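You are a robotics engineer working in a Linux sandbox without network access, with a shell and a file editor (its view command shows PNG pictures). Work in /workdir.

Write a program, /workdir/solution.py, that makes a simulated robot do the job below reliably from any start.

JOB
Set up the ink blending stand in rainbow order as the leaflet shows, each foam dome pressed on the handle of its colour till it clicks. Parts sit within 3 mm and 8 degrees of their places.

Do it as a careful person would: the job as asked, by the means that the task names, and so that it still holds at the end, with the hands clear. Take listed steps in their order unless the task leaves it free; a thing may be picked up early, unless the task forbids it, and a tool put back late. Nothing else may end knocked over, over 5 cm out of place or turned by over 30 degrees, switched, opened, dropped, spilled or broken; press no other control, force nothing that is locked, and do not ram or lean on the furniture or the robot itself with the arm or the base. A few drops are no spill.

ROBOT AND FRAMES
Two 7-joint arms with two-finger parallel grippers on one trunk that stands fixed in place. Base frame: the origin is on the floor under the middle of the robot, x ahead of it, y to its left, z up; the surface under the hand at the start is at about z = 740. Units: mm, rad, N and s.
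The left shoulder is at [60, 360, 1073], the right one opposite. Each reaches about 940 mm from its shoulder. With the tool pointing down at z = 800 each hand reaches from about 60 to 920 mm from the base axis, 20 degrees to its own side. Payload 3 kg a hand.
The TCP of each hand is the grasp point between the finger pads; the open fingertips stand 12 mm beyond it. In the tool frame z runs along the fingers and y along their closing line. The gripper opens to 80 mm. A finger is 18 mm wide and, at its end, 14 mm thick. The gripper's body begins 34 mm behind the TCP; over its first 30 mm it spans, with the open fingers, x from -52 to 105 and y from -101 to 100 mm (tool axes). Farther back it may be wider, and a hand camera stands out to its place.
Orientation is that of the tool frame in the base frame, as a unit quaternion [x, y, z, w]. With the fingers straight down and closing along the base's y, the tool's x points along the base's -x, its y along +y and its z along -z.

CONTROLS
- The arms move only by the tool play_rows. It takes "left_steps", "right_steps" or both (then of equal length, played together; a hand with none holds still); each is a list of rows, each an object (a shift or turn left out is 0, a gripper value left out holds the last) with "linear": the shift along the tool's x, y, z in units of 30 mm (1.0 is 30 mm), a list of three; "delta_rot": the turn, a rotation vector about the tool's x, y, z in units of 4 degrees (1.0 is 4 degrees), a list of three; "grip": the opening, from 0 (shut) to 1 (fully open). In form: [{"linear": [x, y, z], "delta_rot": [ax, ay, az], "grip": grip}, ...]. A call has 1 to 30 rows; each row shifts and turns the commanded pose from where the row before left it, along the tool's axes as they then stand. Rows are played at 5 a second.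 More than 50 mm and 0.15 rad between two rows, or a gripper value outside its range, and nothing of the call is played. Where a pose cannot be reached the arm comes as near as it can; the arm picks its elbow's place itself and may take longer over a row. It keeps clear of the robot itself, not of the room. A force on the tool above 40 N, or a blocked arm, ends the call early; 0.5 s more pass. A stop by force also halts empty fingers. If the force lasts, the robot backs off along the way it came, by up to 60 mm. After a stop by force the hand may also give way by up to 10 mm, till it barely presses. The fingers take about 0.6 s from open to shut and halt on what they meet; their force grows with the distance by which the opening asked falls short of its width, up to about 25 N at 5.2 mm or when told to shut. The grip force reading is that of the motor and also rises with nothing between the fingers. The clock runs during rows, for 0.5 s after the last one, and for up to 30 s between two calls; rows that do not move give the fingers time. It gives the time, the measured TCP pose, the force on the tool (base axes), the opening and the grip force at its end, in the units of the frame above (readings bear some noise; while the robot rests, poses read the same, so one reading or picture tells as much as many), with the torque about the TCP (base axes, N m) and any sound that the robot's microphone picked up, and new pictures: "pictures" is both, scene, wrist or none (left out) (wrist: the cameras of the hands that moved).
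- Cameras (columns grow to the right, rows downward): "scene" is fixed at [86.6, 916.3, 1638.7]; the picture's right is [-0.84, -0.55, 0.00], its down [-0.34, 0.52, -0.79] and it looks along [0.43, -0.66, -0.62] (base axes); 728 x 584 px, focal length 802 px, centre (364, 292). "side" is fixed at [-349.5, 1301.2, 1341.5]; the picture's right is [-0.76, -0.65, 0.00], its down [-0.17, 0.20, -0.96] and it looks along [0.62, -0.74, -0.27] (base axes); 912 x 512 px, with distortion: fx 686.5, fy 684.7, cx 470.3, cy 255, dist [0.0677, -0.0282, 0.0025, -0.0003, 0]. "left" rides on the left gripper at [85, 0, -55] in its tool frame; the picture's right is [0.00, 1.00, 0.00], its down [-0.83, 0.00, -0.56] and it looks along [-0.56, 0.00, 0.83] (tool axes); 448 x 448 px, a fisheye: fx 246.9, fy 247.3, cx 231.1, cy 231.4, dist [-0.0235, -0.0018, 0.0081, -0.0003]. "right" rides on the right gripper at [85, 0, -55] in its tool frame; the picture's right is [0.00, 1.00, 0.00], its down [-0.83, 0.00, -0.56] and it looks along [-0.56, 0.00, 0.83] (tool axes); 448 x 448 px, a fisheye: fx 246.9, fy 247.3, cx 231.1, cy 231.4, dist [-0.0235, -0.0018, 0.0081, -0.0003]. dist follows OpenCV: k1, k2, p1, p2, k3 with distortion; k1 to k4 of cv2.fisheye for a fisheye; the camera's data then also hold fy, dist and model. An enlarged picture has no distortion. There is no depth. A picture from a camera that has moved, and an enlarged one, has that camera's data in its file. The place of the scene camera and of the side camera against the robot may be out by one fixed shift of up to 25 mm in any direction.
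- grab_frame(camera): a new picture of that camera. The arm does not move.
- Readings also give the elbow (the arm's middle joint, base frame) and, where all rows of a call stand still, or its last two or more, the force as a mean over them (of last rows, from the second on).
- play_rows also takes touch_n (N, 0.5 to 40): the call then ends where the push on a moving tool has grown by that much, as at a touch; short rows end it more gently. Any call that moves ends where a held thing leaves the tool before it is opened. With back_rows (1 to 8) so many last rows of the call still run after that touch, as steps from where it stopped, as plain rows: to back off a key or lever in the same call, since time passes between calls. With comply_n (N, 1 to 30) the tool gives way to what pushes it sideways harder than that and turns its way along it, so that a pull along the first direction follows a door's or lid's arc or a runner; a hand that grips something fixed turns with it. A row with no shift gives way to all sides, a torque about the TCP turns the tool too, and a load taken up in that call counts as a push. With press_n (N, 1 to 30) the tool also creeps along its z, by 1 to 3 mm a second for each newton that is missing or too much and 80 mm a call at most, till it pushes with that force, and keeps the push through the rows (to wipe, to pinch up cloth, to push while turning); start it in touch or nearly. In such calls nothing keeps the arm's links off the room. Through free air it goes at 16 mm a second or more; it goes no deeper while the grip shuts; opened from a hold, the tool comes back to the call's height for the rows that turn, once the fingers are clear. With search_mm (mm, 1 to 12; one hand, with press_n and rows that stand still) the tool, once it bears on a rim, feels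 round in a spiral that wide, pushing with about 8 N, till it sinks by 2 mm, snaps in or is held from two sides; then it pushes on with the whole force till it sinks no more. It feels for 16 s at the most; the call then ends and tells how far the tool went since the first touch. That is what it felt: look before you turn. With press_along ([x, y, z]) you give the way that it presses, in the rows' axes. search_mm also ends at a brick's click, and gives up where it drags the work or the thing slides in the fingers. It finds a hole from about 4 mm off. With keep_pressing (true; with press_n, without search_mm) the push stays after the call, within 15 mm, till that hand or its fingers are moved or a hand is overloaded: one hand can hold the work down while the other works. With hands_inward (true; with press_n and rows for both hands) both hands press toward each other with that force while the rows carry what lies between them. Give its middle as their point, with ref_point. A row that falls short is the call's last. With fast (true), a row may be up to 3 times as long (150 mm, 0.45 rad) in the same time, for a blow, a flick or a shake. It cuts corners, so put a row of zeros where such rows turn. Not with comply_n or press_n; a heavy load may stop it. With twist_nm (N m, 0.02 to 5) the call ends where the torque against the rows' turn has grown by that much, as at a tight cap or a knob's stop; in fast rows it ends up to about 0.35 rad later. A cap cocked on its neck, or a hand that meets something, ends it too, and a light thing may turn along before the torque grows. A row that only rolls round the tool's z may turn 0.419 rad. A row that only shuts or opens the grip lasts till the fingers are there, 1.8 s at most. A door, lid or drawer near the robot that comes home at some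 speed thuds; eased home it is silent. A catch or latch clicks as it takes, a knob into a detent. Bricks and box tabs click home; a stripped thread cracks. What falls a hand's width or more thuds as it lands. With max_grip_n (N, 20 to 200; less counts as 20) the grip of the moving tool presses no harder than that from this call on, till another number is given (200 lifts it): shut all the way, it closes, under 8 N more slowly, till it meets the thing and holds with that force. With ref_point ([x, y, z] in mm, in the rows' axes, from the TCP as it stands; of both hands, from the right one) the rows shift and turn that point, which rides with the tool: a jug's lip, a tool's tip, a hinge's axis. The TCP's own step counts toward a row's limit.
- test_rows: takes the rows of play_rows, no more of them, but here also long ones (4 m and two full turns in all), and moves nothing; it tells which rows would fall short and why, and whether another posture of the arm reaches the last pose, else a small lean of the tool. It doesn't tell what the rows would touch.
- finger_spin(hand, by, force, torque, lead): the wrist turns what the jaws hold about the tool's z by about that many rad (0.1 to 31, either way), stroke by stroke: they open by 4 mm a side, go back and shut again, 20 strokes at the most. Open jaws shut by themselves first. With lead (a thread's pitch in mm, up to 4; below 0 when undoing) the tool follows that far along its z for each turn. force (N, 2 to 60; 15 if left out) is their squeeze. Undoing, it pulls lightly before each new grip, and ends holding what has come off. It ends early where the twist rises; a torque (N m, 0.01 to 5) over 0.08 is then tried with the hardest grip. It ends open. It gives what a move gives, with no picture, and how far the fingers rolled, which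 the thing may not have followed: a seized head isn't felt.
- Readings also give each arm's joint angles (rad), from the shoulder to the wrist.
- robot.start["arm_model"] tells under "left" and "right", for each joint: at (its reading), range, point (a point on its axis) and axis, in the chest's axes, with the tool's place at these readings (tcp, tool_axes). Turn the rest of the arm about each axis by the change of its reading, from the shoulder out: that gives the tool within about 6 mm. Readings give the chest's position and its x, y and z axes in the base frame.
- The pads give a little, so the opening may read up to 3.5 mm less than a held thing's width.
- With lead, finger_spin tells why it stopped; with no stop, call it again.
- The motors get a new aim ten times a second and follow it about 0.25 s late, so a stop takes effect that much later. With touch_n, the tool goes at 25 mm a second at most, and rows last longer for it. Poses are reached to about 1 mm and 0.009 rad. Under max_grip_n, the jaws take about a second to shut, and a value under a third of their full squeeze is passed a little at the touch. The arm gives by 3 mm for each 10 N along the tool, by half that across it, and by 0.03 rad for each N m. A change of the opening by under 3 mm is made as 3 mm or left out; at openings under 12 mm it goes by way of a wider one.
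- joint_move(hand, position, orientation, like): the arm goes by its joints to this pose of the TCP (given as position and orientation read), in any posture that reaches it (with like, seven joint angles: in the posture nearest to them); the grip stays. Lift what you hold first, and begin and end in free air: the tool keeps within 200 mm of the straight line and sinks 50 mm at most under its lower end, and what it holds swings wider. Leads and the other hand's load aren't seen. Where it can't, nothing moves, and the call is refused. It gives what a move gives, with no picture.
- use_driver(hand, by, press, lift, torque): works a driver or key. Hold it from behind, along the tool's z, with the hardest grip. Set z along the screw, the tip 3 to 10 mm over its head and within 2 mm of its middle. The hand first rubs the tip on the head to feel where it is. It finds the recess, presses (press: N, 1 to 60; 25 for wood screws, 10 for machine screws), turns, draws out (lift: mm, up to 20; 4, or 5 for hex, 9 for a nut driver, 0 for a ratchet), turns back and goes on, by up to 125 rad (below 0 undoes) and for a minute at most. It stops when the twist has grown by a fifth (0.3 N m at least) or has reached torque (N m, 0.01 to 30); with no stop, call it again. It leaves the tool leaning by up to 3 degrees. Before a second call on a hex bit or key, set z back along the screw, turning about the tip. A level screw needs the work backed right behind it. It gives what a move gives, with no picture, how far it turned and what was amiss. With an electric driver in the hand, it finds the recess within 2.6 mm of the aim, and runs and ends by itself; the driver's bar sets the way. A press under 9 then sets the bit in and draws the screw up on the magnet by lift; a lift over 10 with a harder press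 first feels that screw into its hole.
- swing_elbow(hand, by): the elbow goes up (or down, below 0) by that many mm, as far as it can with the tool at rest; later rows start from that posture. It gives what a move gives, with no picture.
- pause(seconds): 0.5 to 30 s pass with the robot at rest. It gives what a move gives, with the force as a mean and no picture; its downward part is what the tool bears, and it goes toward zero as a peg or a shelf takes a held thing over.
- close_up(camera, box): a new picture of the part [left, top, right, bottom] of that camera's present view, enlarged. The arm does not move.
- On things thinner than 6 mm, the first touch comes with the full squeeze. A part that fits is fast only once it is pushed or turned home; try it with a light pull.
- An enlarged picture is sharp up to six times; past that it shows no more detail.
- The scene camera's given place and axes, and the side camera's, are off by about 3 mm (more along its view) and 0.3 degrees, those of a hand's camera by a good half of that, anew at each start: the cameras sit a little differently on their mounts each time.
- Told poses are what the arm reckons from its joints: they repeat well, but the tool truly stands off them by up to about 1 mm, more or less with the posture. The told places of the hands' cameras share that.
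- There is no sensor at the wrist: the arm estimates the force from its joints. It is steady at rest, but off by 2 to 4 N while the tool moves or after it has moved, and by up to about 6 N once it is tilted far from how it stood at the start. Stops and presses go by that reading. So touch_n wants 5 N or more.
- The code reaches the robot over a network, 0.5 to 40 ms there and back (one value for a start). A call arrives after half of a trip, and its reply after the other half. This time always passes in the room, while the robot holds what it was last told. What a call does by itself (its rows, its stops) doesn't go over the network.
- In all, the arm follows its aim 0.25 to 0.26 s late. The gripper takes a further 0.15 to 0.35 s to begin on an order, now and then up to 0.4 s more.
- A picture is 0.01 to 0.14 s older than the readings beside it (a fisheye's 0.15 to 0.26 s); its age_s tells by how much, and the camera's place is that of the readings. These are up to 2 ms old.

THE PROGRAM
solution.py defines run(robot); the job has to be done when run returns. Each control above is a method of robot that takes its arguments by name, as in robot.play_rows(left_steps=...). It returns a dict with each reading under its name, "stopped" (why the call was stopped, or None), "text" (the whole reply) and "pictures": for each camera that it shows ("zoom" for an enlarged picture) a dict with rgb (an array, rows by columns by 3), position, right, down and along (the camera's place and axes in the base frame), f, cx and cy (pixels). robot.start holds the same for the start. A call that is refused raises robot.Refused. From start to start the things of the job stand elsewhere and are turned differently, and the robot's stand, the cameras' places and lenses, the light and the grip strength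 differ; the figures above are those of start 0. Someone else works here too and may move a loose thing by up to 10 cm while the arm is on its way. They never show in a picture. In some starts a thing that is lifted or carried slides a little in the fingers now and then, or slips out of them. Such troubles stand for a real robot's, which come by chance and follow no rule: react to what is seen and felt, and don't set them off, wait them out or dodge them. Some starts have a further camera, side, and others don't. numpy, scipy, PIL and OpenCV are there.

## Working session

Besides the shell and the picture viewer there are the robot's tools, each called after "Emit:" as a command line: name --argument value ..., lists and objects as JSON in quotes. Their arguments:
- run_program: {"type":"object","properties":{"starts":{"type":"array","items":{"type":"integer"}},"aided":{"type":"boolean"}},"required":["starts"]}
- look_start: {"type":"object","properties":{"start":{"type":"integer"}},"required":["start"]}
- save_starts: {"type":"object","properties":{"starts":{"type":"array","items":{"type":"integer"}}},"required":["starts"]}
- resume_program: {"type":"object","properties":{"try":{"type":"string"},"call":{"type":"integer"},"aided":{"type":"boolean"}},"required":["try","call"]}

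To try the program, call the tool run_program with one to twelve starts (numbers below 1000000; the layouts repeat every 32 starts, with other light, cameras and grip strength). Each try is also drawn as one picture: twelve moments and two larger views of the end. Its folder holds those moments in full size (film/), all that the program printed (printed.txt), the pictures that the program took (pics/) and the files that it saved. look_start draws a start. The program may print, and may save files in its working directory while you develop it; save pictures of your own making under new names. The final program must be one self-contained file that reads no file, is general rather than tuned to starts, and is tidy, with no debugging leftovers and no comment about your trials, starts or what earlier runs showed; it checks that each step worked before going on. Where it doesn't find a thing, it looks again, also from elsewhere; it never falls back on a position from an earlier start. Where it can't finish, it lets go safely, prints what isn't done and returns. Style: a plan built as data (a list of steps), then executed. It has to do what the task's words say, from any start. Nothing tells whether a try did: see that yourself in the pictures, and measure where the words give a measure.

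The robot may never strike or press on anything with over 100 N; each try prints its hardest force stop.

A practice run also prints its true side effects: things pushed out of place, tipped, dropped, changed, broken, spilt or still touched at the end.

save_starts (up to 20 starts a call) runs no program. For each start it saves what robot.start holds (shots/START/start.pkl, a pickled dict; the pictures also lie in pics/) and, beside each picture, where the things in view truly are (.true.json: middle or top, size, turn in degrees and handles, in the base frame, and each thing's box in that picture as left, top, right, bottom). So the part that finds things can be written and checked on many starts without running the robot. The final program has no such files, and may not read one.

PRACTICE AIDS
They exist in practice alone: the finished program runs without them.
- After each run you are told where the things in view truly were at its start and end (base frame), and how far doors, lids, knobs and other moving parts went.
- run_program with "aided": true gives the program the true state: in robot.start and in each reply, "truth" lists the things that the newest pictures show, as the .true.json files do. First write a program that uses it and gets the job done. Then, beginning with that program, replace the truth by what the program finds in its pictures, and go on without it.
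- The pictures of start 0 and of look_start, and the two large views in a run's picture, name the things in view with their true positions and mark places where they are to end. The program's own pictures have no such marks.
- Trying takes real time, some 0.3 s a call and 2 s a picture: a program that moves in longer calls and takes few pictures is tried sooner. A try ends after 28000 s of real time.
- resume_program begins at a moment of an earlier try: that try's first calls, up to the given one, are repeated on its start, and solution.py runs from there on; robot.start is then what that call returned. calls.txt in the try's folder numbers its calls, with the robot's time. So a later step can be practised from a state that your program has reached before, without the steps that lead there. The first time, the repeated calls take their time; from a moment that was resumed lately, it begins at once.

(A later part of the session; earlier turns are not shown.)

View /workdir/pics/z.png

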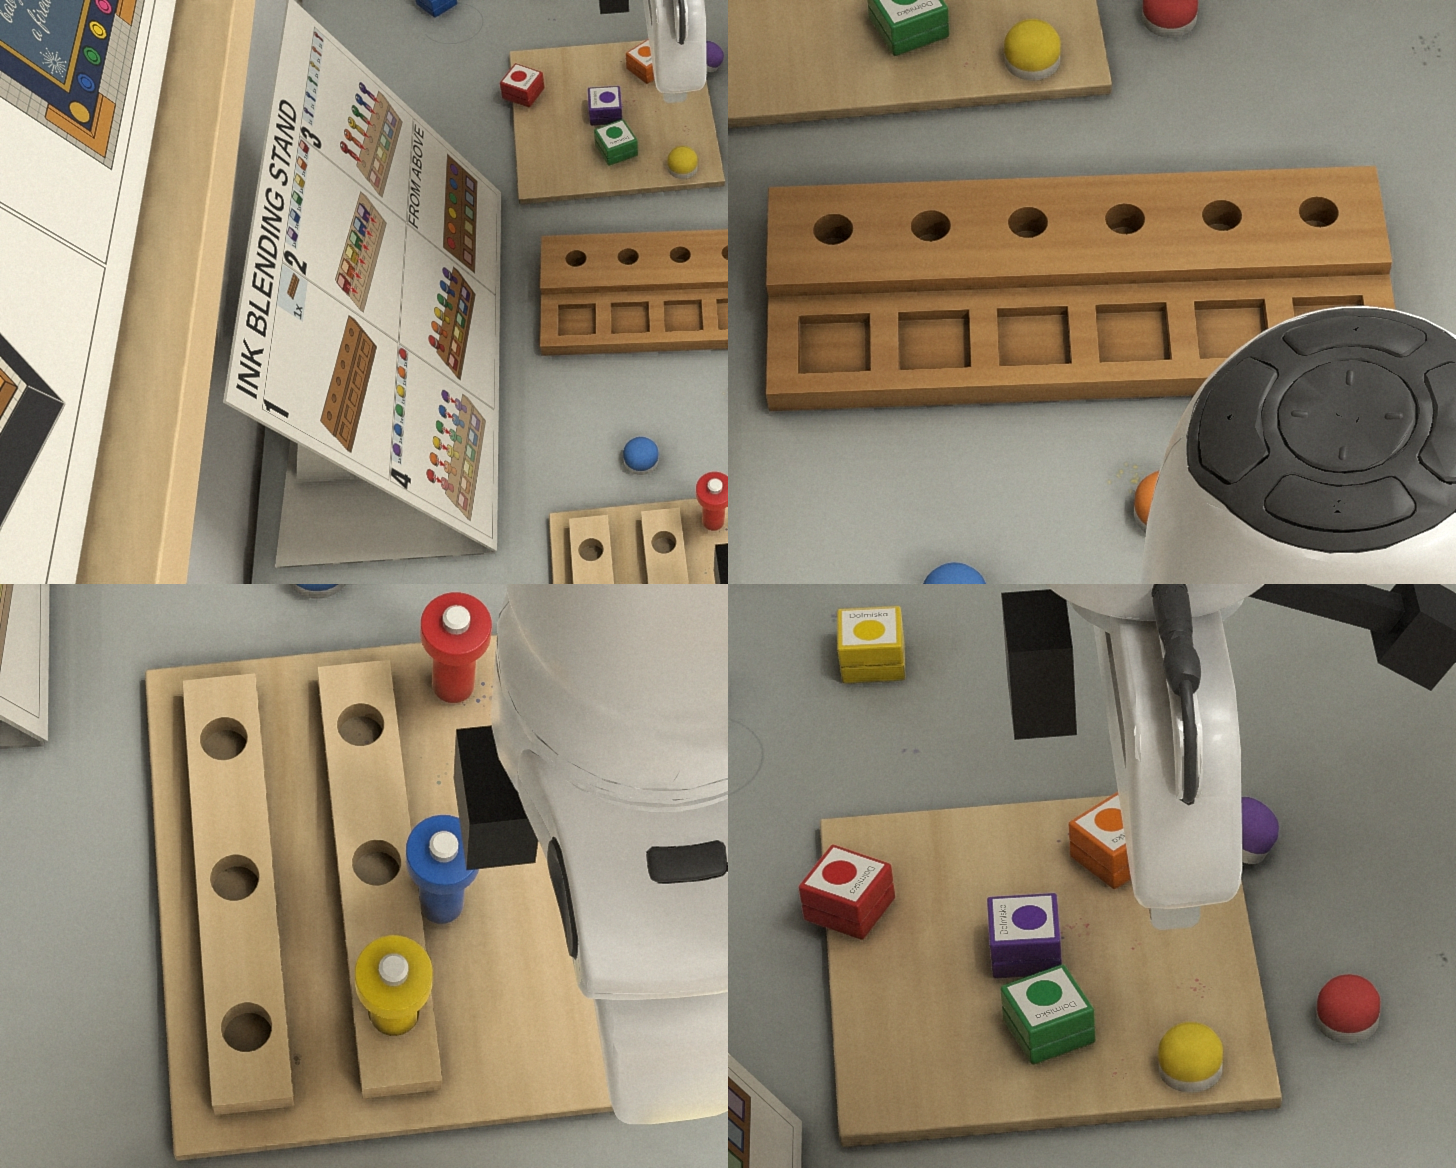

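```bash
cd /workdir; cat > solution.py <<'E'
def run(robot):
    for b in ([80,10,370,330],[95,110,215,230],[160,65,280,185],[225,30,345,150],[135,210,255,330],[200,150,320,270],[255,100,375,220],[90,370,230,540]):
        r=robot.close_up(camera='scene',box=b)
E
python3 - <<'E'
import json,glob
for i in range(16):
    seen={}
    for f in glob.glob(f'/workdir/shots/{i}/pics/*.true.json'):
        for t in json.load(open(f))['things']:
            seen[(t['name'],tuple(t['centre']))]=t
    print('start',i)
    for k in sorted(seen):
        t=seen[k]; print('   ',t['name'],t['centre'],t['size'],t['yaw'],t['tilt'],t['foot_top_z'],{a:b for a,b in t.items() if a not in('name','centre','size','yaw','tilt','foot_top_z','box')})
E
```

```text
start 0
    blending handle [625.0, 225.0, 783.0] [32.0, 32.0, 68.0] -137.0 0 [749.0, 817.0] {}
    blending handle [664.0, 360.0, 774.0] [32.0, 32.0, 68.0] -112.0 0 [740.0, 809.0] {}
    blending handle [669.0, 54.0, 774.0] [32.0, 32.0, 68.0] -89.0 0 [740.0, 809.0] {}
    blending handle [677.0, 220.0, 783.0] [32.0, 32.0, 68.0] -90.0 0 [749.0, 817.0] {}
    blending handle [677.0, 288.0, 783.0] [32.0, 32.0, 68.0] -90.0 0 [749.0, 817.0] {}
    blending handle [777.0, 415.0, 774.0] [32.0, 32.0, 68.0] 91.0 0 [740.0, 809.0] {}
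    blending ink [536.0, -543.0, 752.0] [36.0, 36.0, 24.0] -32.0 0 [740.0, 764.0] {}
    blending ink [541.0, -213.0, 752.0] [36.0, 36.0, 24.0] -135.0 0 [740.0, 764.0] {}
    blending ink [615.0, -428.0, 761.0] [36.0, 36.0, 24.0] -30.0 0 [749.0, 773.0] {}
    blending ink [696.0, -473.0, 761.0] [36.0, 36.0, 24.0] 165.0 0 [749.0, 773.0] {}
    blending ink [714.0, -342.0, 761.0] [36.0, 36.0, 24.0] 18.0 0 [749.0, 773.0] {}
    blending ink [870.0, -477.0, 752.0] [36.0, 36.0, 24.0] -58.0 0 [740.0, 764.0] {}
    blending stand [571.0, -97.0, 754.0] [330.0, 130.0, 28.0] 179.0 0 [740.0, 768.0] {}
    foam dome [525.0, -364.0, 751.0] [32.0, 32.0, 23.0] 83.0 0 [740.0, 763.0] {}
    foam dome [600.0, -332.0, 760.0] [32.0, 32.0, 23.0] -90.0 0 [749.0, 772.0] {}
    foam dome [863.0, 249.0, 751.0] [32.0, 32.0, 23.0] 28.0 0 [740.0, 763.0] {}
start 1
    blending handle [515.0, -73.0, 774.0] [32.0, 32.0, 68.0] -76.0 0 [740.0, 809.0] {}
    blending handle [631.0, 30.0, 783.0] [32.0, 32.0, 68.0] 102.0 0 [749.0, 817.0] {}
    blending handle [650.0, 137.0, 783.0] [32.0, 32.0, 68.0] 35.0 0 [749.0, 817.0] {}
    blending handle [677.0, 188.0, 783.0] [32.0, 32.0, 68.0] -90.0 0 [749.0, 817.0] {}
    blending handle [741.0, 308.0, 774.0] [32.0, 32.0, 68.0] 173.0 0 [740.0, 809.0] {}
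    blending handle [935.0, 139.0, 774.0] [32.0, 32.0, 68.0] 156.0 0 [740.0, 809.0] {}
    blending ink [633.0, -550.0, 761.0] [36.0, 36.0, 24.0] 36.0 0 [749.0, 773.0] {}
    blending ink [679.0, -427.0, 761.0] [36.0, 36.0, 24.0] 20.0 0 [749.0, 773.0] {}
    blending ink [686.0, -484.0, 761.0] [36.0, 36.0, 24.0] -92.0 0 [749.0, 773.0] {}
    blending ink [754.0, -736.0, 752.0] [36.0, 36.0, 24.0] 178.0 0 [740.0, 764.0] {}
    blending ink [775.0, -527.0, 761.0] [36.0, 36.0, 24.0] 58.0 0 [749.0, 773.0] {}
    blending ink [873.0, -700.0, 752.0] [36.0, 36.0, 24.0] 129.0 0 [740.0, 764.0] {}
    blending stand [604.0, -223.0, 754.0] [330.0, 130.0, 28.0] 176.0 0 [740.0, 768.0] {}
    foam dome [526.0, -427.0, 751.0] [32.0, 32.0, 23.0] -51.0 0 [740.0, 763.0] {}
    foam dome [578.0, -87.0, 751.0] [32.0, 32.0, 23.0] -109.0 0 [740.0, 763.0] {}
    foam dome [611.0, -394.0, 760.0] [32.0, 32.0, 23.0] -27.0 0 [749.0, 772.0] {}
start 2
    blending handle [605.0, 109.0, 783.0] [32.0, 32.0, 68.0] 110.0 0 [749.0, 817.0] {}
    blending handle [622.0, 168.0, 783.0] [32.0, 32.0, 68.0] -107.0 0 [749.0, 817.0] {}
    blending handle [677.0, 238.0, 783.0] [32.0, 32.0, 68.0] -90.0 0 [749.0, 817.0] {}
    blending handle [740.0, 21.0, 754.0] [32.0, 32.0, 68.0] -168.0 83 [728.0, 779.0] {}
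    blending handle [793.0, 302.0, 774.0] [32.0, 32.0, 68.0] 151.0 0 [740.0, 809.0] {}
    blending handle [907.0, 166.0, 774.0] [32.0, 32.0, 68.0] -89.0 0 [740.0, 809.0] {}
    blending ink [559.0, -559.0, 761.0] [36.0, 36.0, 24.0] -136.0 0 [749.0, 773.0] {}
    blending ink [673.0, -522.0, 761.0] [36.0, 36.0, 24.0] -90.0 0 [749.0, 773.0] {}
    blending ink [673.0, -450.0, 761.0] [36.0, 36.0, 24.0] -92.0 0 [749.0, 773.0] {}
    blending ink [688.0, -380.0, 761.0] [36.0, 36.0, 24.0] -91.0 0 [749.0, 773.0] {}
    blending ink [702.0, -255.0, 752.0] [36.0, 36.0, 24.0] -128.0 0 [740.0, 764.0] {}
    blending ink [726.0, -582.0, 757.0] [36.0, 36.0, 24.0] 51.0 14 [739.0, 775.0] {}
    blending stand [573.0, -84.0, 754.0] [330.0, 130.0, 28.0] -10.0 0 [740.0, 768.0] {}
    foam dome [520.0, -465.0, 751.0] [32.0, 32.0, 23.0] -123.0 0 [740.0, 763.0] {}
    foam dome [599.0, -456.0, 760.0] [32.0, 32.0, 23.0] -8.0 0 [749.0, 772.0] {}
    foam dome [653.0, 295.0, 757.0] [32.0, 32.0, 23.0] 71.0 26 [738.0, 776.0] {}
start 3
    blending handle [481.0, 322.0, 774.0] [32.0, 32.0, 68.0] 49.0 0 [740.0, 809.0] {}
    blending handle [511.0, 26.0, 774.0] [32.0, 32.0, 68.0] 18.0 0 [740.0, 809.0] {}
    blending handle [620.0, 159.0, 783.0] [32.0, 32.0, 68.0] -62.0 0 [749.0, 817.0] {}
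    blending handle [677.0, 152.0, 783.0] [32.0, 32.0, 68.0] -90.0 0 [749.0, 817.0] {}
    blending handle [677.0, 288.0, 783.0] [32.0, 32.0, 68.0] -90.0 0 [749.0, 817.0] {}
    blending handle [959.0, 272.0, 774.0] [32.0, 32.0, 68.0] 139.0 0 [740.0, 809.0] {}
    blending ink [509.0, -202.0, 752.0] [36.0, 36.0, 24.0] -11.0 0 [740.0, 764.0] {}
    blending ink [609.0, -388.0, 761.0] [36.0, 36.0, 24.0] 35.0 0 [749.0, 773.0] {}
    blending ink [650.0, -458.0, 761.0] [36.0, 36.0, 24.0] 101.0 0 [749.0, 773.0] {}
    blending ink [673.0, -328.0, 761.0] [36.0, 36.0, 24.0] -97.0 0 [749.0, 773.0] {}
    blending ink [740.0, -483.0, 761.0] [36.0, 36.0, 24.0] -83.0 0 [749.0, 773.0] {}
    blending ink [867.0, -338.0, 752.0] [36.0, 36.0, 24.0] 40.0 0 [740.0, 764.0] {}
    blending stand [625.0, -90.0, 754.0] [330.0, 130.0, 28.0] -90.0 0 [740.0, 768.0] {}
    foam dome [526.0, -384.0, 751.0] [32.0, 32.0, 23.0] 150.0 0 [740.0, 763.0] {}
    foam dome [548.0, -294.0, 758.0] [32.0, 32.0, 23.0] 131.0 31 [737.0, 779.0] {}
    foam dome [756.0, 26.0, 751.0] [32.0, 32.0, 23.0] 16.0 0 [740.0, 763.0] {}
start 4
    blending handle [624.0, 147.0, 783.0] [32.0, 32.0, 68.0] 88.0 0 [749.0, 817.0] {}
    blending handle [664.0, 5.0, 783.0] [32.0, 32.0, 68.0] -93.0 0 [749.0, 817.0] {}
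    blending handle [671.0, 140.0, 783.0] [32.0, 32.0, 68.0] -93.0 0 [749.0, 817.0] {}
    blending handle [706.0, 239.0, 774.0] [32.0, 32.0, 68.0] -54.0 0 [740.0, 809.0] {}
    blending handle [763.0, 166.0, 783.0] [32.0, 32.0, 68.0] 30.0 0 [749.0, 817.0] {}
    blending handle [855.0, 14.0, 774.0] [32.0, 32.0, 68.0] 90.0 0 [740.0, 809.0] {}
    blending ink [619.0, -553.0, 761.0] [36.0, 36.0, 24.0] -70.0 0 [749.0, 773.0] {}
    blending ink [643.0, -456.0, 761.0] [36.0, 36.0, 24.0] 149.0 0 [749.0, 773.0] {}
    blending ink [712.0, -614.0, 761.0] [36.0, 36.0, 24.0] -153.0 0 [749.0, 773.0] {}
    blending ink [723.0, -723.0, 752.0] [36.0, 36.0, 24.0] 69.0 0 [740.0, 764.0] {}
    blending ink [761.0, -485.0, 761.0] [36.0, 36.0, 24.0] 134.0 0 [749.0, 773.0] {}
    blending ink [785.0, -404.0, 752.0] [36.0, 36.0, 24.0] 17.0 0 [740.0, 764.0] {}
    blending stand [595.0, -233.0, 754.0] [330.0, 130.0, 28.0] -25.0 0 [740.0, 768.0] {}
    foam dome [540.0, 176.0, 757.0] [32.0, 32.0, 23.0] -9.0 24 [739.0, 775.0] {}
    foam dome [544.0, -448.0, 757.0] [32.0, 32.0, 23.0] -75.0 24 [738.0, 775.0] {}
    foam dome [548.0, -537.0, 758.0] [32.0, 32.0, 23.0] -12.0 32 [739.0, 778.0] {}
start 5
    blending handle [597.0, 161.0, 783.0] [32.0, 32.0, 68.0] -37.0 0 [749.0, 817.0] {}
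    blending handle [677.0, 220.0, 783.0] [32.0, 32.0, 68.0] -90.0 0 [749.0, 817.0] {}
    blending handle [677.0, 288.0, 783.0] [32.0, 32.0, 68.0] -90.0 0 [749.0, 817.0] {}
    blending handle [704.0, 147.0, 783.0] [32.0, 32.0, 68.0] 135.0 0 [749.0, 817.0] {}
    blending handle [844.0, 174.0, 774.0] [32.0, 32.0, 68.0] 120.0 0 [740.0, 809.0] {}
    blending handle [932.0, 171.0, 774.0] [32.0, 32.0, 68.0] -56.0 0 [740.0, 809.0] {}
    blending ink [654.0, -565.0, 752.0] [36.0, 36.0, 24.0] 17.0 0 [740.0, 764.0] {}
    blending ink [673.0, -472.0, 761.0] [36.0, 36.0, 24.0] -90.0 0 [749.0, 773.0] {}
    blending ink [673.0, -400.0, 761.0] [36.0, 36.0, 24.0] -92.0 0 [749.0, 773.0] {}
    blending ink [673.0, -328.0, 761.0] [36.0, 36.0, 24.0] -97.0 0 [749.0, 773.0] {}
    blending ink [734.0, -388.0, 761.0] [36.0, 36.0, 24.0] -106.0 0 [749.0, 773.0] {}
    blending ink [767.0, -473.0, 761.0] [36.0, 36.0, 24.0] -149.0 0 [749.0, 773.0] {}
    blending stand [585.0, -117.0, 754.0] [330.0, 130.0, 28.0] -27.0 0 [740.0, 768.0] {}
    foam dome [575.0, -454.0, 760.0] [32.0, 32.0, 23.0] -117.0 0 [749.0, 772.0] {}
    foam dome [590.0, -295.0, 760.0] [32.0, 32.0, 23.0] 10.0 0 [749.0, 772.0] {}
    foam dome [609.0, 71.0, 751.0] [32.0, 32.0, 23.0] 98.0 0 [740.0, 763.0] {}
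start 6
    blending handle [694.0, 387.0, 754.0] [32.0, 32.0, 68.0] -28.0 83 [731.0, 776.0] {}
    blending handle [729.0, 308.0, 783.0] [32.0, 32.0, 68.0] -85.0 0 [749.0, 817.0] {}
    blending handle [735.0, 240.0, 783.0] [32.0, 32.0, 68.0] -85.0 0 [749.0, 817.0] {}
    blending handle [741.0, 173.0, 783.0] [32.0, 32.0, 68.0] -85.0 0 [749.0, 817.0] {}
    blending handle [827.0, 261.0, 783.0] [32.0, 32.0, 68.0] -148.0 0 [749.0, 818.0] {}
    blending handle [858.0, 346.0, 754.0] [32.0, 32.0, 68.0] 131.0 83 [731.0, 776.0] {}
    blending ink [549.0, -511.0, 752.0] [36.0, 36.0, 24.0] 113.0 0 [740.0, 764.0] {}
    blending ink [697.0, -312.0, 761.0] [36.0, 36.0, 24.0] -132.0 0 [749.0, 773.0] {}
    blending ink [699.0, -586.0, 752.0] [36.0, 36.0, 24.0] -18.0 0 [740.0, 764.0] {}
    blending ink [722.0, -378.0, 761.0] [36.0, 36.0, 24.0] -47.0 0 [749.0, 773.0] {}
    blending ink [723.0, -472.0, 761.0] [36.0, 36.0, 24.0] -90.0 0 [749.0, 773.0] {}
    blending ink [839.0, -500.0, 757.0] [36.0, 36.0, 24.0] 85.0 21 [739.0, 774.0] {}
    blending stand [623.0, -102.0, 754.0] [330.0, 130.0, 28.0] 12.0 0 [740.0, 768.0] {}
    foam dome [592.0, -432.0, 756.0] [32.0, 32.0, 23.0] -97.0 21 [739.0, 774.0] {}
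    foam dome [630.0, -338.0, 760.0] [32.0, 32.0, 23.0] 58.0 0 [749.0, 772.0] {}
    foam dome [798.0, 44.0, 751.0] [32.0, 32.0, 23.0] -139.0 0 [740.0, 763.0] {}
start 7
    blending handle [614.0, 97.0, 783.0] [32.0, 32.0, 68.0] -74.0 0 [749.0, 817.0] {}
    blending handle [668.0, -158.0, 774.0] [32.0, 32.0, 68.0] 41.0 0 [740.0, 809.0] {}
    blending handle [712.0, -52.0, 783.0] [32.0, 32.0, 68.0] -163.0 0 [749.0, 817.0] {}
    blending handle [712.0, 87.0, 783.0] [32.0, 32.0, 68.0] 94.0 0 [749.0, 817.0] {}
    blending handle [810.0, 69.0, 754.0] [32.0, 32.0, 68.0] -134.0 83 [731.0, 776.0] {}
    blending handle [831.0, 192.0, 774.0] [32.0, 32.0, 68.0] 103.0 0 [740.0, 809.0] {}
    blending ink [670.0, -513.0, 761.0] [36.0, 36.0, 24.0] -98.0 0 [749.0, 773.0] {}
    blending ink [672.0, -840.0, 752.0] [36.0, 36.0, 24.0] 92.0 0 [740.0, 764.0] {}
    blending ink [673.0, -672.0, 761.0] [36.0, 36.0, 24.0] -90.0 0 [749.0, 773.0] {}
    blending ink [678.0, -614.0, 761.0] [36.0, 36.0, 24.0] 52.0 0 [749.0, 773.0] {}
    blending ink [786.0, -540.0, 758.0] [36.0, 36.0, 24.0] 122.0 17 [739.0, 777.0] {}
    blending ink [843.0, -780.0, 752.0] [36.0, 36.0, 24.0] 70.0 0 [740.0, 764.0] {}
    blending stand [618.0, -365.0, 754.0] [330.0, 130.0, 28.0] 5.0 0 [740.0, 768.0] {}
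    foam dome [472.0, -186.0, 751.0] [32.0, 32.0, 23.0] -82.0 0 [740.0, 763.0] {}
    foam dome [544.0, -574.0, 757.0] [32.0, 32.0, 23.0] -65.0 24 [738.0, 776.0] {}
    foam dome [600.0, -668.0, 760.0] [32.0, 32.0, 23.0] -90.0 0 [749.0, 772.0] {}
start 8
    blending handle [592.0, 368.0, 754.0] [32.0, 32.0, 68.0] 0.0 83 [728.0, 779.0] {}
    blending handle [693.0, 293.0, 783.0] [32.0, 32.0, 68.0] -86.0 0 [749.0, 817.0] {}
    blending handle [697.0, 225.0, 783.0] [32.0, 32.0, 68.0] -86.0 0 [749.0, 817.0] {}
    blending handle [702.0, 158.0, 783.0] [32.0, 32.0, 68.0] -86.0 0 [749.0, 817.0] {}
    blending handle [736.0, -24.0, 774.0] [32.0, 32.0, 68.0] -160.0 0 [740.0, 809.0] {}
    blending handle [953.0, 218.0, 774.0] [32.0, 32.0, 68.0] -6.0 0 [740.0, 809.0] {}
    blending ink [562.0, -541.0, 752.0] [36.0, 36.0, 24.0] -14.0 0 [740.0, 764.0] {}
    blending ink [693.0, -462.0, 761.0] [36.0, 36.0, 24.0] 134.0 0 [749.0, 773.0] {}
    blending ink [715.0, -601.0, 752.0] [36.0, 36.0, 24.0] -94.0 0 [740.0, 764.0] {}
    blending ink [723.0, -328.0, 761.0] [36.0, 36.0, 24.0] -97.0 0 [749.0, 773.0] {}
    blending ink [759.0, -466.0, 761.0] [36.0, 36.0, 24.0] -140.0 0 [749.0, 773.0] {}
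    blending ink [883.0, -590.0, 752.0] [36.0, 36.0, 24.0] -54.0 0 [740.0, 764.0] {}
    blending stand [635.0, -159.0, 754.0] [330.0, 130.0, 28.0] -180.0 0 [740.0, 768.0] {}
    foam dome [636.0, -317.0, 760.0] [32.0, 32.0, 23.0] -67.0 0 [749.0, 772.0] {}
    foam dome [651.0, -401.0, 760.0] [32.0, 32.0, 23.0] -131.0 0 [749.0, 772.0] {}
    foam dome [801.0, 333.0, 757.0] [32.0, 32.0, 23.0] 61.0 23 [737.0, 776.0] {}
start 9
    blending handle [612.0, 127.0, 783.0] [32.0, 32.0, 68.0] -60.0 0 [749.0, 817.0] {}
    blending handle [631.0, 31.0, 783.0] [32.0, 32.0, 68.0] -108.0 0 [749.0, 817.0] {}
    blending handle [677.0, 188.0, 783.0] [32.0, 32.0, 68.0] -90.0 0 [749.0, 817.0] {}
    blending handle [710.0, 285.0, 774.0] [32.0, 32.0, 68.0] -57.0 0 [740.0, 809.0] {}
    blending handle [742.0, -29.0, 754.0] [32.0, 32.0, 68.0] 167.0 83 [728.0, 779.0] {}
    blending handle [864.0, 270.0, 774.0] [32.0, 32.0, 68.0] -139.0 0 [740.0, 809.0] {}
    blending ink [631.0, -449.0, 761.0] [36.0, 36.0, 24.0] 177.0 0 [749.0, 773.0] {}
    blending ink [691.0, -670.0, 752.0] [36.0, 36.0, 24.0] -161.0 0 [740.0, 764.0] {}
    blending ink [692.0, -485.0, 761.0] [36.0, 36.0, 24.0] -59.0 0 [749.0, 773.0] {}
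    blending ink [718.0, -552.0, 761.0] [36.0, 36.0, 24.0] -37.0 0 [749.0, 773.0] {}
    blending ink [768.0, -401.0, 761.0] [36.0, 36.0, 24.0] -143.0 0 [749.0, 773.0] {}
    blending ink [833.0, -578.0, 752.0] [36.0, 36.0, 24.0] -178.0 0 [740.0, 764.0] {}
    blending stand [615.0, -187.0, 754.0] [330.0, 130.0, 28.0] -88.0 0 [740.0, 768.0] {}
    foam dome [530.0, 237.0, 751.0] [32.0, 32.0, 23.0] 93.0 0 [740.0, 763.0] {}
    foam dome [563.0, -558.0, 760.0] [32.0, 32.0, 23.0] 171.0 0 [749.0, 772.0] {}
    foam dome [567.0, -398.0, 760.0] [32.0, 32.0, 23.0] 53.0 0 [749.0, 772.0] {}
start 10
    blending handle [620.0, 112.0, 783.0] [32.0, 32.0, 68.0] 158.0 0 [749.0, 817.0] {}
    blending handle [638.0, 198.0, 783.0] [32.0, 32.0, 68.0] -4.0 0 [749.0, 817.0] {}
    blending handle [677.0, 120.0, 783.0] [32.0, 32.0, 68.0] -90.0 0 [749.0, 817.0] {}
    blending handle [720.0, 9.0, 783.0] [32.0, 32.0, 68.0] -77.0 0 [749.0, 818.0] {}
    blending handle [778.0, -62.0, 774.0] [32.0, 32.0, 68.0] 49.0 0 [740.0, 809.0] {}
    blending handle [892.0, 100.0, 774.0] [32.0, 32.0, 68.0] 88.0 0 [740.0, 809.0] {}
    blending ink [603.0, -632.0, 757.0] [36.0, 36.0, 24.0] 78.0 19 [739.0, 774.0] {}
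    blending ink [618.0, -521.0, 761.0] [36.0, 36.0, 24.0] 25.0 0 [749.0, 773.0] {}
    blending ink [673.0, -572.0, 761.0] [36.0, 36.0, 24.0] -90.0 0 [749.0, 773.0] {}
    blending ink [673.0, -428.0, 761.0] [36.0, 36.0, 24.0] -97.0 0 [749.0, 773.0] {}
    blending ink [735.0, -317.0, 752.0] [36.0, 36.0, 24.0] -88.0 0 [740.0, 764.0] {}
    blending ink [923.0, -479.0, 752.0] [36.0, 36.0, 24.0] -125.0 0 [740.0, 764.0] {}
    blending stand [625.0, -190.0, 754.0] [330.0, 130.0, 28.0] -90.0 0 [740.0, 768.0] {}
    foam dome [505.0, -565.0, 751.0] [32.0, 32.0, 23.0] 47.0 0 [740.0, 763.0] {}
    foam dome [520.0, -388.0, 751.0] [32.0, 32.0, 23.0] -48.0 0 [740.0, 763.0] {}
    foam dome [690.0, 275.0, 751.0] [32.0, 32.0, 23.0] -153.0 0 [740.0, 763.0] {}
start 11
    blending handle [623.0, 181.0, 783.0] [32.0, 32.0, 68.0] -113.0 0 [749.0, 817.0] {}
    blending handle [628.0, 114.0, 783.0] [32.0, 32.0, 68.0] 8.0 0 [749.0, 817.0] {}
    blending handle [704.0, 202.0, 783.0] [32.0, 32.0, 68.0] 76.0 0 [749.0, 817.0] {}
    blending handle [740.0, 292.0, 774.0] [32.0, 32.0, 68.0] 105.0 0 [740.0, 809.0] {}
    blending handle [767.0, 39.0, 783.0] [32.0, 32.0, 68.0] 48.0 0 [749.0, 817.0] {}
    blending handle [915.0, 132.0, 774.0] [32.0, 32.0, 68.0] -86.0 0 [740.0, 809.0] {}
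    blending ink [673.0, -572.0, 761.0] [36.0, 36.0, 24.0] -90.0 0 [749.0, 773.0] {}
    blending ink [673.0, -428.0, 761.0] [36.0, 36.0, 24.0] -97.0 0 [749.0, 773.0] {}
    blending ink [704.0, -497.0, 761.0] [36.0, 36.0, 24.0] -43.0 0 [749.0, 773.0] {}
    blending ink [714.0, -700.0, 752.0] [36.0, 36.0, 24.0] -113.0 0 [740.0, 764.0] {}
    blending ink [731.0, -290.0, 752.0] [36.0, 36.0, 24.0] 173.0 0 [740.0, 764.0] {}
    blending ink [908.0, -515.0, 752.0] [36.0, 36.0, 24.0] -126.0 0 [740.0, 764.0] {}
    blending stand [625.0, -190.0, 754.0] [330.0, 130.0, 28.0] -90.0 0 [740.0, 768.0] {}
    foam dome [569.0, -395.0, 760.0] [32.0, 32.0, 23.0] 7.0 0 [749.0, 772.0] {}
    foam dome [600.0, -568.0, 760.0] [32.0, 32.0, 23.0] -90.0 0 [749.0, 772.0] {}
    foam dome [739.0, -41.0, 751.0] [32.0, 32.0, 23.0] -9.0 0 [740.0, 763.0] {}
start 12
    blending handle [627.0, 87.0, 783.0] [32.0, 32.0, 68.0] -169.0 0 [749.0, 817.0] {}
    blending handle [627.0, 262.0, 783.0] [32.0, 32.0, 68.0] -100.0 0 [749.0, 817.0] {}
    blending handle [705.0, 247.0, 783.0] [32.0, 32.0, 68.0] 48.0 0 [749.0, 817.0] {}
    blending handle [725.0, -30.0, 774.0] [32.0, 32.0, 68.0] 14.0 0 [740.0, 809.0] {}
    blending handle [771.0, 319.0, 754.0] [32.0, 32.0, 68.0] 36.0 83 [731.0, 776.0] {}
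    blending handle [837.0, 178.0, 774.0] [32.0, 32.0, 68.0] -90.0 0 [740.0, 809.0] {}
    blending ink [480.0, -502.0, 752.0] [36.0, 36.0, 24.0] 80.0 0 [740.0, 764.0] {}
    blending ink [659.0, -362.0, 761.0] [36.0, 36.0, 24.0] -113.0 0 [749.0, 773.0] {}
    blending ink [666.0, -670.0, 752.0] [36.0, 36.0, 24.0] 13.0 0 [740.0, 764.0] {}
    blending ink [673.0, -450.0, 761.0] [36.0, 36.0, 24.0] -92.0 0 [749.0, 773.0] {}
    blending ink [708.0, -521.0, 761.0] [36.0, 36.0, 24.0] 165.0 0 [749.0, 773.0] {}
    blending ink [824.0, -405.0, 752.0] [36.0, 36.0, 24.0] 48.0 0 [740.0, 764.0] {}
    blending stand [577.0, -211.0, 754.0] [330.0, 130.0, 28.0] -6.0 0 [740.0, 768.0] {}
    foam dome [525.0, -418.0, 751.0] [32.0, 32.0, 23.0] -79.0 0 [740.0, 763.0] {}
    foam dome [592.0, -371.0, 760.0] [32.0, 32.0, 23.0] 152.0 0 [749.0, 772.0] {}
    foam dome [781.0, 54.0, 757.0] [32.0, 32.0, 23.0] -53.0 26 [738.0, 776.0] {}
start 13
    blending handle [613.0, 212.0, 783.0] [32.0, 32.0, 68.0] 91.0 0 [749.0, 817.0] {}
    blending handle [677.0, 52.0, 783.0] [32.0, 32.0, 68.0] -90.0 0 [749.0, 817.0] {}
    blending handle [677.0, 120.0, 783.0] [32.0, 32.0, 68.0] -90.0 0 [749.0, 817.0] {}
    blending handle [696.0, -70.0, 754.0] [32.0, 32.0, 68.0] -34.0 83 [728.0, 779.0] {}
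    blending handle [747.0, -31.0, 754.0] [32.0, 32.0, 68.0] -153.0 83 [727.0, 780.0] {}
    blending handle [873.0, 96.0, 774.0] [32.0, 32.0, 68.0] -159.0 0 [740.0, 809.0] {}
    blending ink [558.0, -632.0, 756.0] [36.0, 36.0, 24.0] -4.0 17 [740.0, 773.0] {}
    blending ink [673.0, -500.0, 761.0] [36.0, 36.0, 24.0] -92.0 0 [749.0, 773.0] {}
    blending ink [696.0, -444.0, 761.0] [36.0, 36.0, 24.0] -101.0 0 [749.0, 773.0] {}
    blending ink [700.0, -569.0, 761.0] [36.0, 36.0, 24.0] -130.0 0 [749.0, 773.0] {}
    blending ink [721.0, -298.0, 752.0] [36.0, 36.0, 24.0] -157.0 0 [740.0, 764.0] {}
    blending ink [890.0, -540.0, 752.0] [36.0, 36.0, 24.0] -20.0 0 [740.0, 764.0] {}
    blending stand [605.0, -200.0, 754.0] [330.0, 130.0, 28.0] -88.0 0 [740.0, 768.0] {}
    foam dome [547.0, -489.0, 758.0] [32.0, 32.0, 23.0] -12.0 29 [739.0, 777.0] {}
    foam dome [557.0, -431.0, 760.0] [32.0, 32.0, 23.0] -107.0 0 [749.0, 772.0] {}
    foam dome [837.0, 201.0, 751.0] [32.0, 32.0, 23.0] -156.0 0 [740.0, 763.0] {}
start 14
    blending handle [558.0, 359.0, 754.0] [32.0, 32.0, 68.0] -40.0 83 [731.0, 776.0] {}
    blending handle [607.0, 273.0, 783.0] [32.0, 32.0, 68.0] -71.0 0 [749.0, 817.0] {}
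    blending handle [676.0, 143.0, 783.0] [32.0, 32.0, 68.0] -89.0 0 [749.0, 817.0] {}
    blending handle [703.0, 274.0, 783.0] [32.0, 32.0, 68.0] -57.0 0 [749.0, 817.0] {}
    blending handle [741.0, 63.0, 754.0] [32.0, 32.0, 68.0] 162.0 83 [730.0, 778.0] {}
    blending handle [858.0, 351.0, 774.0] [32.0, 32.0, 68.0] -126.0 0 [740.0, 809.0] {}
    blending ink [603.0, -534.0, 756.0] [36.0, 36.0, 24.0] -8.0 17 [740.0, 773.0] {}
    blending ink [613.0, -413.0, 761.0] [36.0, 36.0, 24.0] -137.0 0 [749.0, 773.0] {}
    blending ink [673.0, -473.0, 761.0] [36.0, 36.0, 24.0] -90.0 0 [749.0, 773.0] {}
    blending ink [674.0, -329.0, 761.0] [36.0, 36.0, 24.0] -97.0 0 [749.0, 773.0] {}
    blending ink [735.0, -324.0, 761.0] [36.0, 36.0, 24.0] -140.0 0 [749.0, 773.0] {}
    blending ink [882.0, -410.0, 752.0] [36.0, 36.0, 24.0] -52.0 0 [740.0, 764.0] {}
    blending stand [580.0, -98.0, 754.0] [330.0, 130.0, 28.0] -89.0 0 [740.0, 768.0] {}
    foam dome [529.0, -367.0, 751.0] [32.0, 32.0, 23.0] -91.0 0 [740.0, 763.0] {}
    foam dome [546.0, -451.0, 757.0] [32.0, 32.0, 23.0] 124.0 28 [737.0, 778.0] {}
    foam dome [561.0, 106.0, 760.0] [32.0, 32.0, 23.0] 11.0 0 [749.0, 772.0] {}
start 15
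    blending handle [677.0, 102.0, 783.0] [32.0, 32.0, 68.0] -90.0 0 [749.0, 817.0] {}
    blending handle [677.0, 170.0, 783.0] [32.0, 32.0, 68.0] -90.0 0 [749.0, 817.0] {}
    blending handle [677.0, 238.0, 783.0] [32.0, 32.0, 68.0] -90.0 0 [749.0, 817.0] {}
    blending handle [687.0, 338.0, 774.0] [32.0, 32.0, 68.0] -43.0 0 [740.0, 809.0] {}
    blending handle [827.0, 350.0, 774.0] [32.0, 32.0, 68.0] -161.0 0 [740.0, 809.0] {}
    blending handle [872.0, 216.0, 774.0] [32.0, 32.0, 68.0] 58.0 0 [740.0, 809.0] {}
    blending ink [516.0, -573.0, 757.0] [36.0, 36.0, 24.0] 171.0 19 [740.0, 774.0] {}
    blending ink [600.0, -330.0, 758.0] [36.0, 36.0, 24.0] -127.0 18 [739.0, 777.0] {}
    blending ink [656.0, -537.0, 761.0] [36.0, 36.0, 24.0] -98.0 0 [749.0, 773.0] {}
    blending ink [666.0, -466.0, 761.0] [36.0, 36.0, 24.0] -100.0 0 [749.0, 773.0] {}
    blending ink [675.0, -395.0, 761.0] [36.0, 36.0, 24.0] -105.0 0 [749.0, 773.0] {}
    blending ink [770.0, -568.0, 757.0] [36.0, 36.0, 24.0] 27.0 14 [739.0, 775.0] {}
    blending stand [613.0, -128.0, 754.0] [330.0, 130.0, 28.0] 135.0 0 [740.0, 768.0] {}
    foam dome [541.0, -411.0, 756.0] [32.0, 32.0, 23.0] 71.0 21 [739.0, 774.0] {}
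    foam dome [600.0, 170.0, 760.0] [32.0, 32.0, 23.0] -90.0 0 [749.0, 772.0] {}
    foam dome [602.0, -389.0, 760.0] [32.0, 32.0, 23.0] -98.0 0 [749.0, 772.0] {}
```

Emit:
run_program --starts '[6]'

```text
start 6: the program ran to its end; ended at 0 s after 8 calls; force stops 0; side effects: none; picture: runs/004_start6/film.png
truly, at the start (base frame, mm): blending stand middle [623.0, -102.0, 754.0], turned 12.0 degrees; blending ink middle [839.0, -500.0, 757.0], turned 85.0 degrees; blending handle middle [741.0, 173.0, 783.0], turned -85.0 degrees; blending ink middle [723.0, -472.0, 761.0], turned -90.0 degrees; blending handle middle [694.0, 387.0, 754.0], turned -28.0 degrees; blending ink middle [699.0, -586.0, 752.0], turned -18.0 degrees; blending handle middle [729.0, 308.0, 783.0], turned -85.0 degrees; blending ink middle [697.0, -312.0, 761.0], turned -132.0 degrees; blending handle middle [858.0, 346.0, 754.0], turned 131.0 degrees; blending ink middle [549.0, -511.0, 752.0], turned 113.0 degrees; blending handle middle [735.0, 240.0, 783.0], turned -85.0 degrees; blending ink middle [722.0, -378.0, 761.0], turned -47.0 degrees; blending handle middle [827.0, 261.0, 783.0], turned -148.0 degrees; foam dome middle [592.0, -432.0, 756.0], turned -97.0 degrees; foam dome middle [798.0, 44.0, 751.0], turned -139.0 degrees; foam dome middle [630.0, -338.0, 760.0], turned 58.0 degrees
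truly, at the end (base frame, mm): blending stand middle [623.0, -102.0, 754.0], turned 12.0 degrees; blending ink middle [839.0, -500.0, 757.0], turned 85.0 degrees; blending handle middle [741.0, 173.0, 783.0], turned -85.0 degrees; blending ink middle [723.0, -472.0, 761.0], turned -90.0 degrees; blending handle middle [694.0, 387.0, 754.0], turned -28.0 degrees; blending ink middle [699.0, -586.0, 752.0], turned -18.0 degrees; blending handle middle [729.0, 308.0, 783.0], turned -85.0 degrees; blending ink middle [697.0, -312.0, 761.0], turned -132.0 degrees; blending handle middle [858.0, 346.0, 754.0], turned 131.0 degrees; blending ink middle [549.0, -511.0, 752.0], turned 113.0 degrees; blending handle middle [735.0, 240.0, 783.0], turned -85.0 degrees; blending ink middle [722.0, -378.0, 761.0], turned -47.0 degrees; blending handle middle [827.0, 261.0, 783.0], turned -148.0 degrees; foam dome middle [592.0, -432.0, 756.0], turned -97.0 degrees; foam dome middle [798.0, 44.0, 751.0], turned -139.0 degrees; foam dome middle [630.0, -338.0, 760.0], turned 58.0 degrees
```

```bash
cd /workdir; python3 -c "
import cv2,glob,numpy as np
f=sorted(glob.glob('runs/004_start6/pics/*zoom*.png'));print(f)
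ims=[cv2.imread(x) for x in f]
cv2.imwrite('pics/z.png',np.vstack([np.hstack(ims[:2]),np.hstack(ims[2:4])]))
cv2.imwrite('pics/z2.png',np.vstack([np.hstack(ims[4:6]),np.hstack(ims[6:8])]))
"
```

```text
['runs/004_start6/pics/001_zoom.png', 'runs/004_start6/pics/002_zoom.png', 'runs/004_start6/pics/003_zoom.png', 'runs/004_start6/pics/004_zoom.png', 'runs/004_start6/pics/005_zoom.png', 'runs/004_start6/pics/006_zoom.png', 'runs/004_start6/pics/007_zoom.png', 'runs/004_start6/pics/008_zoom.png']
```

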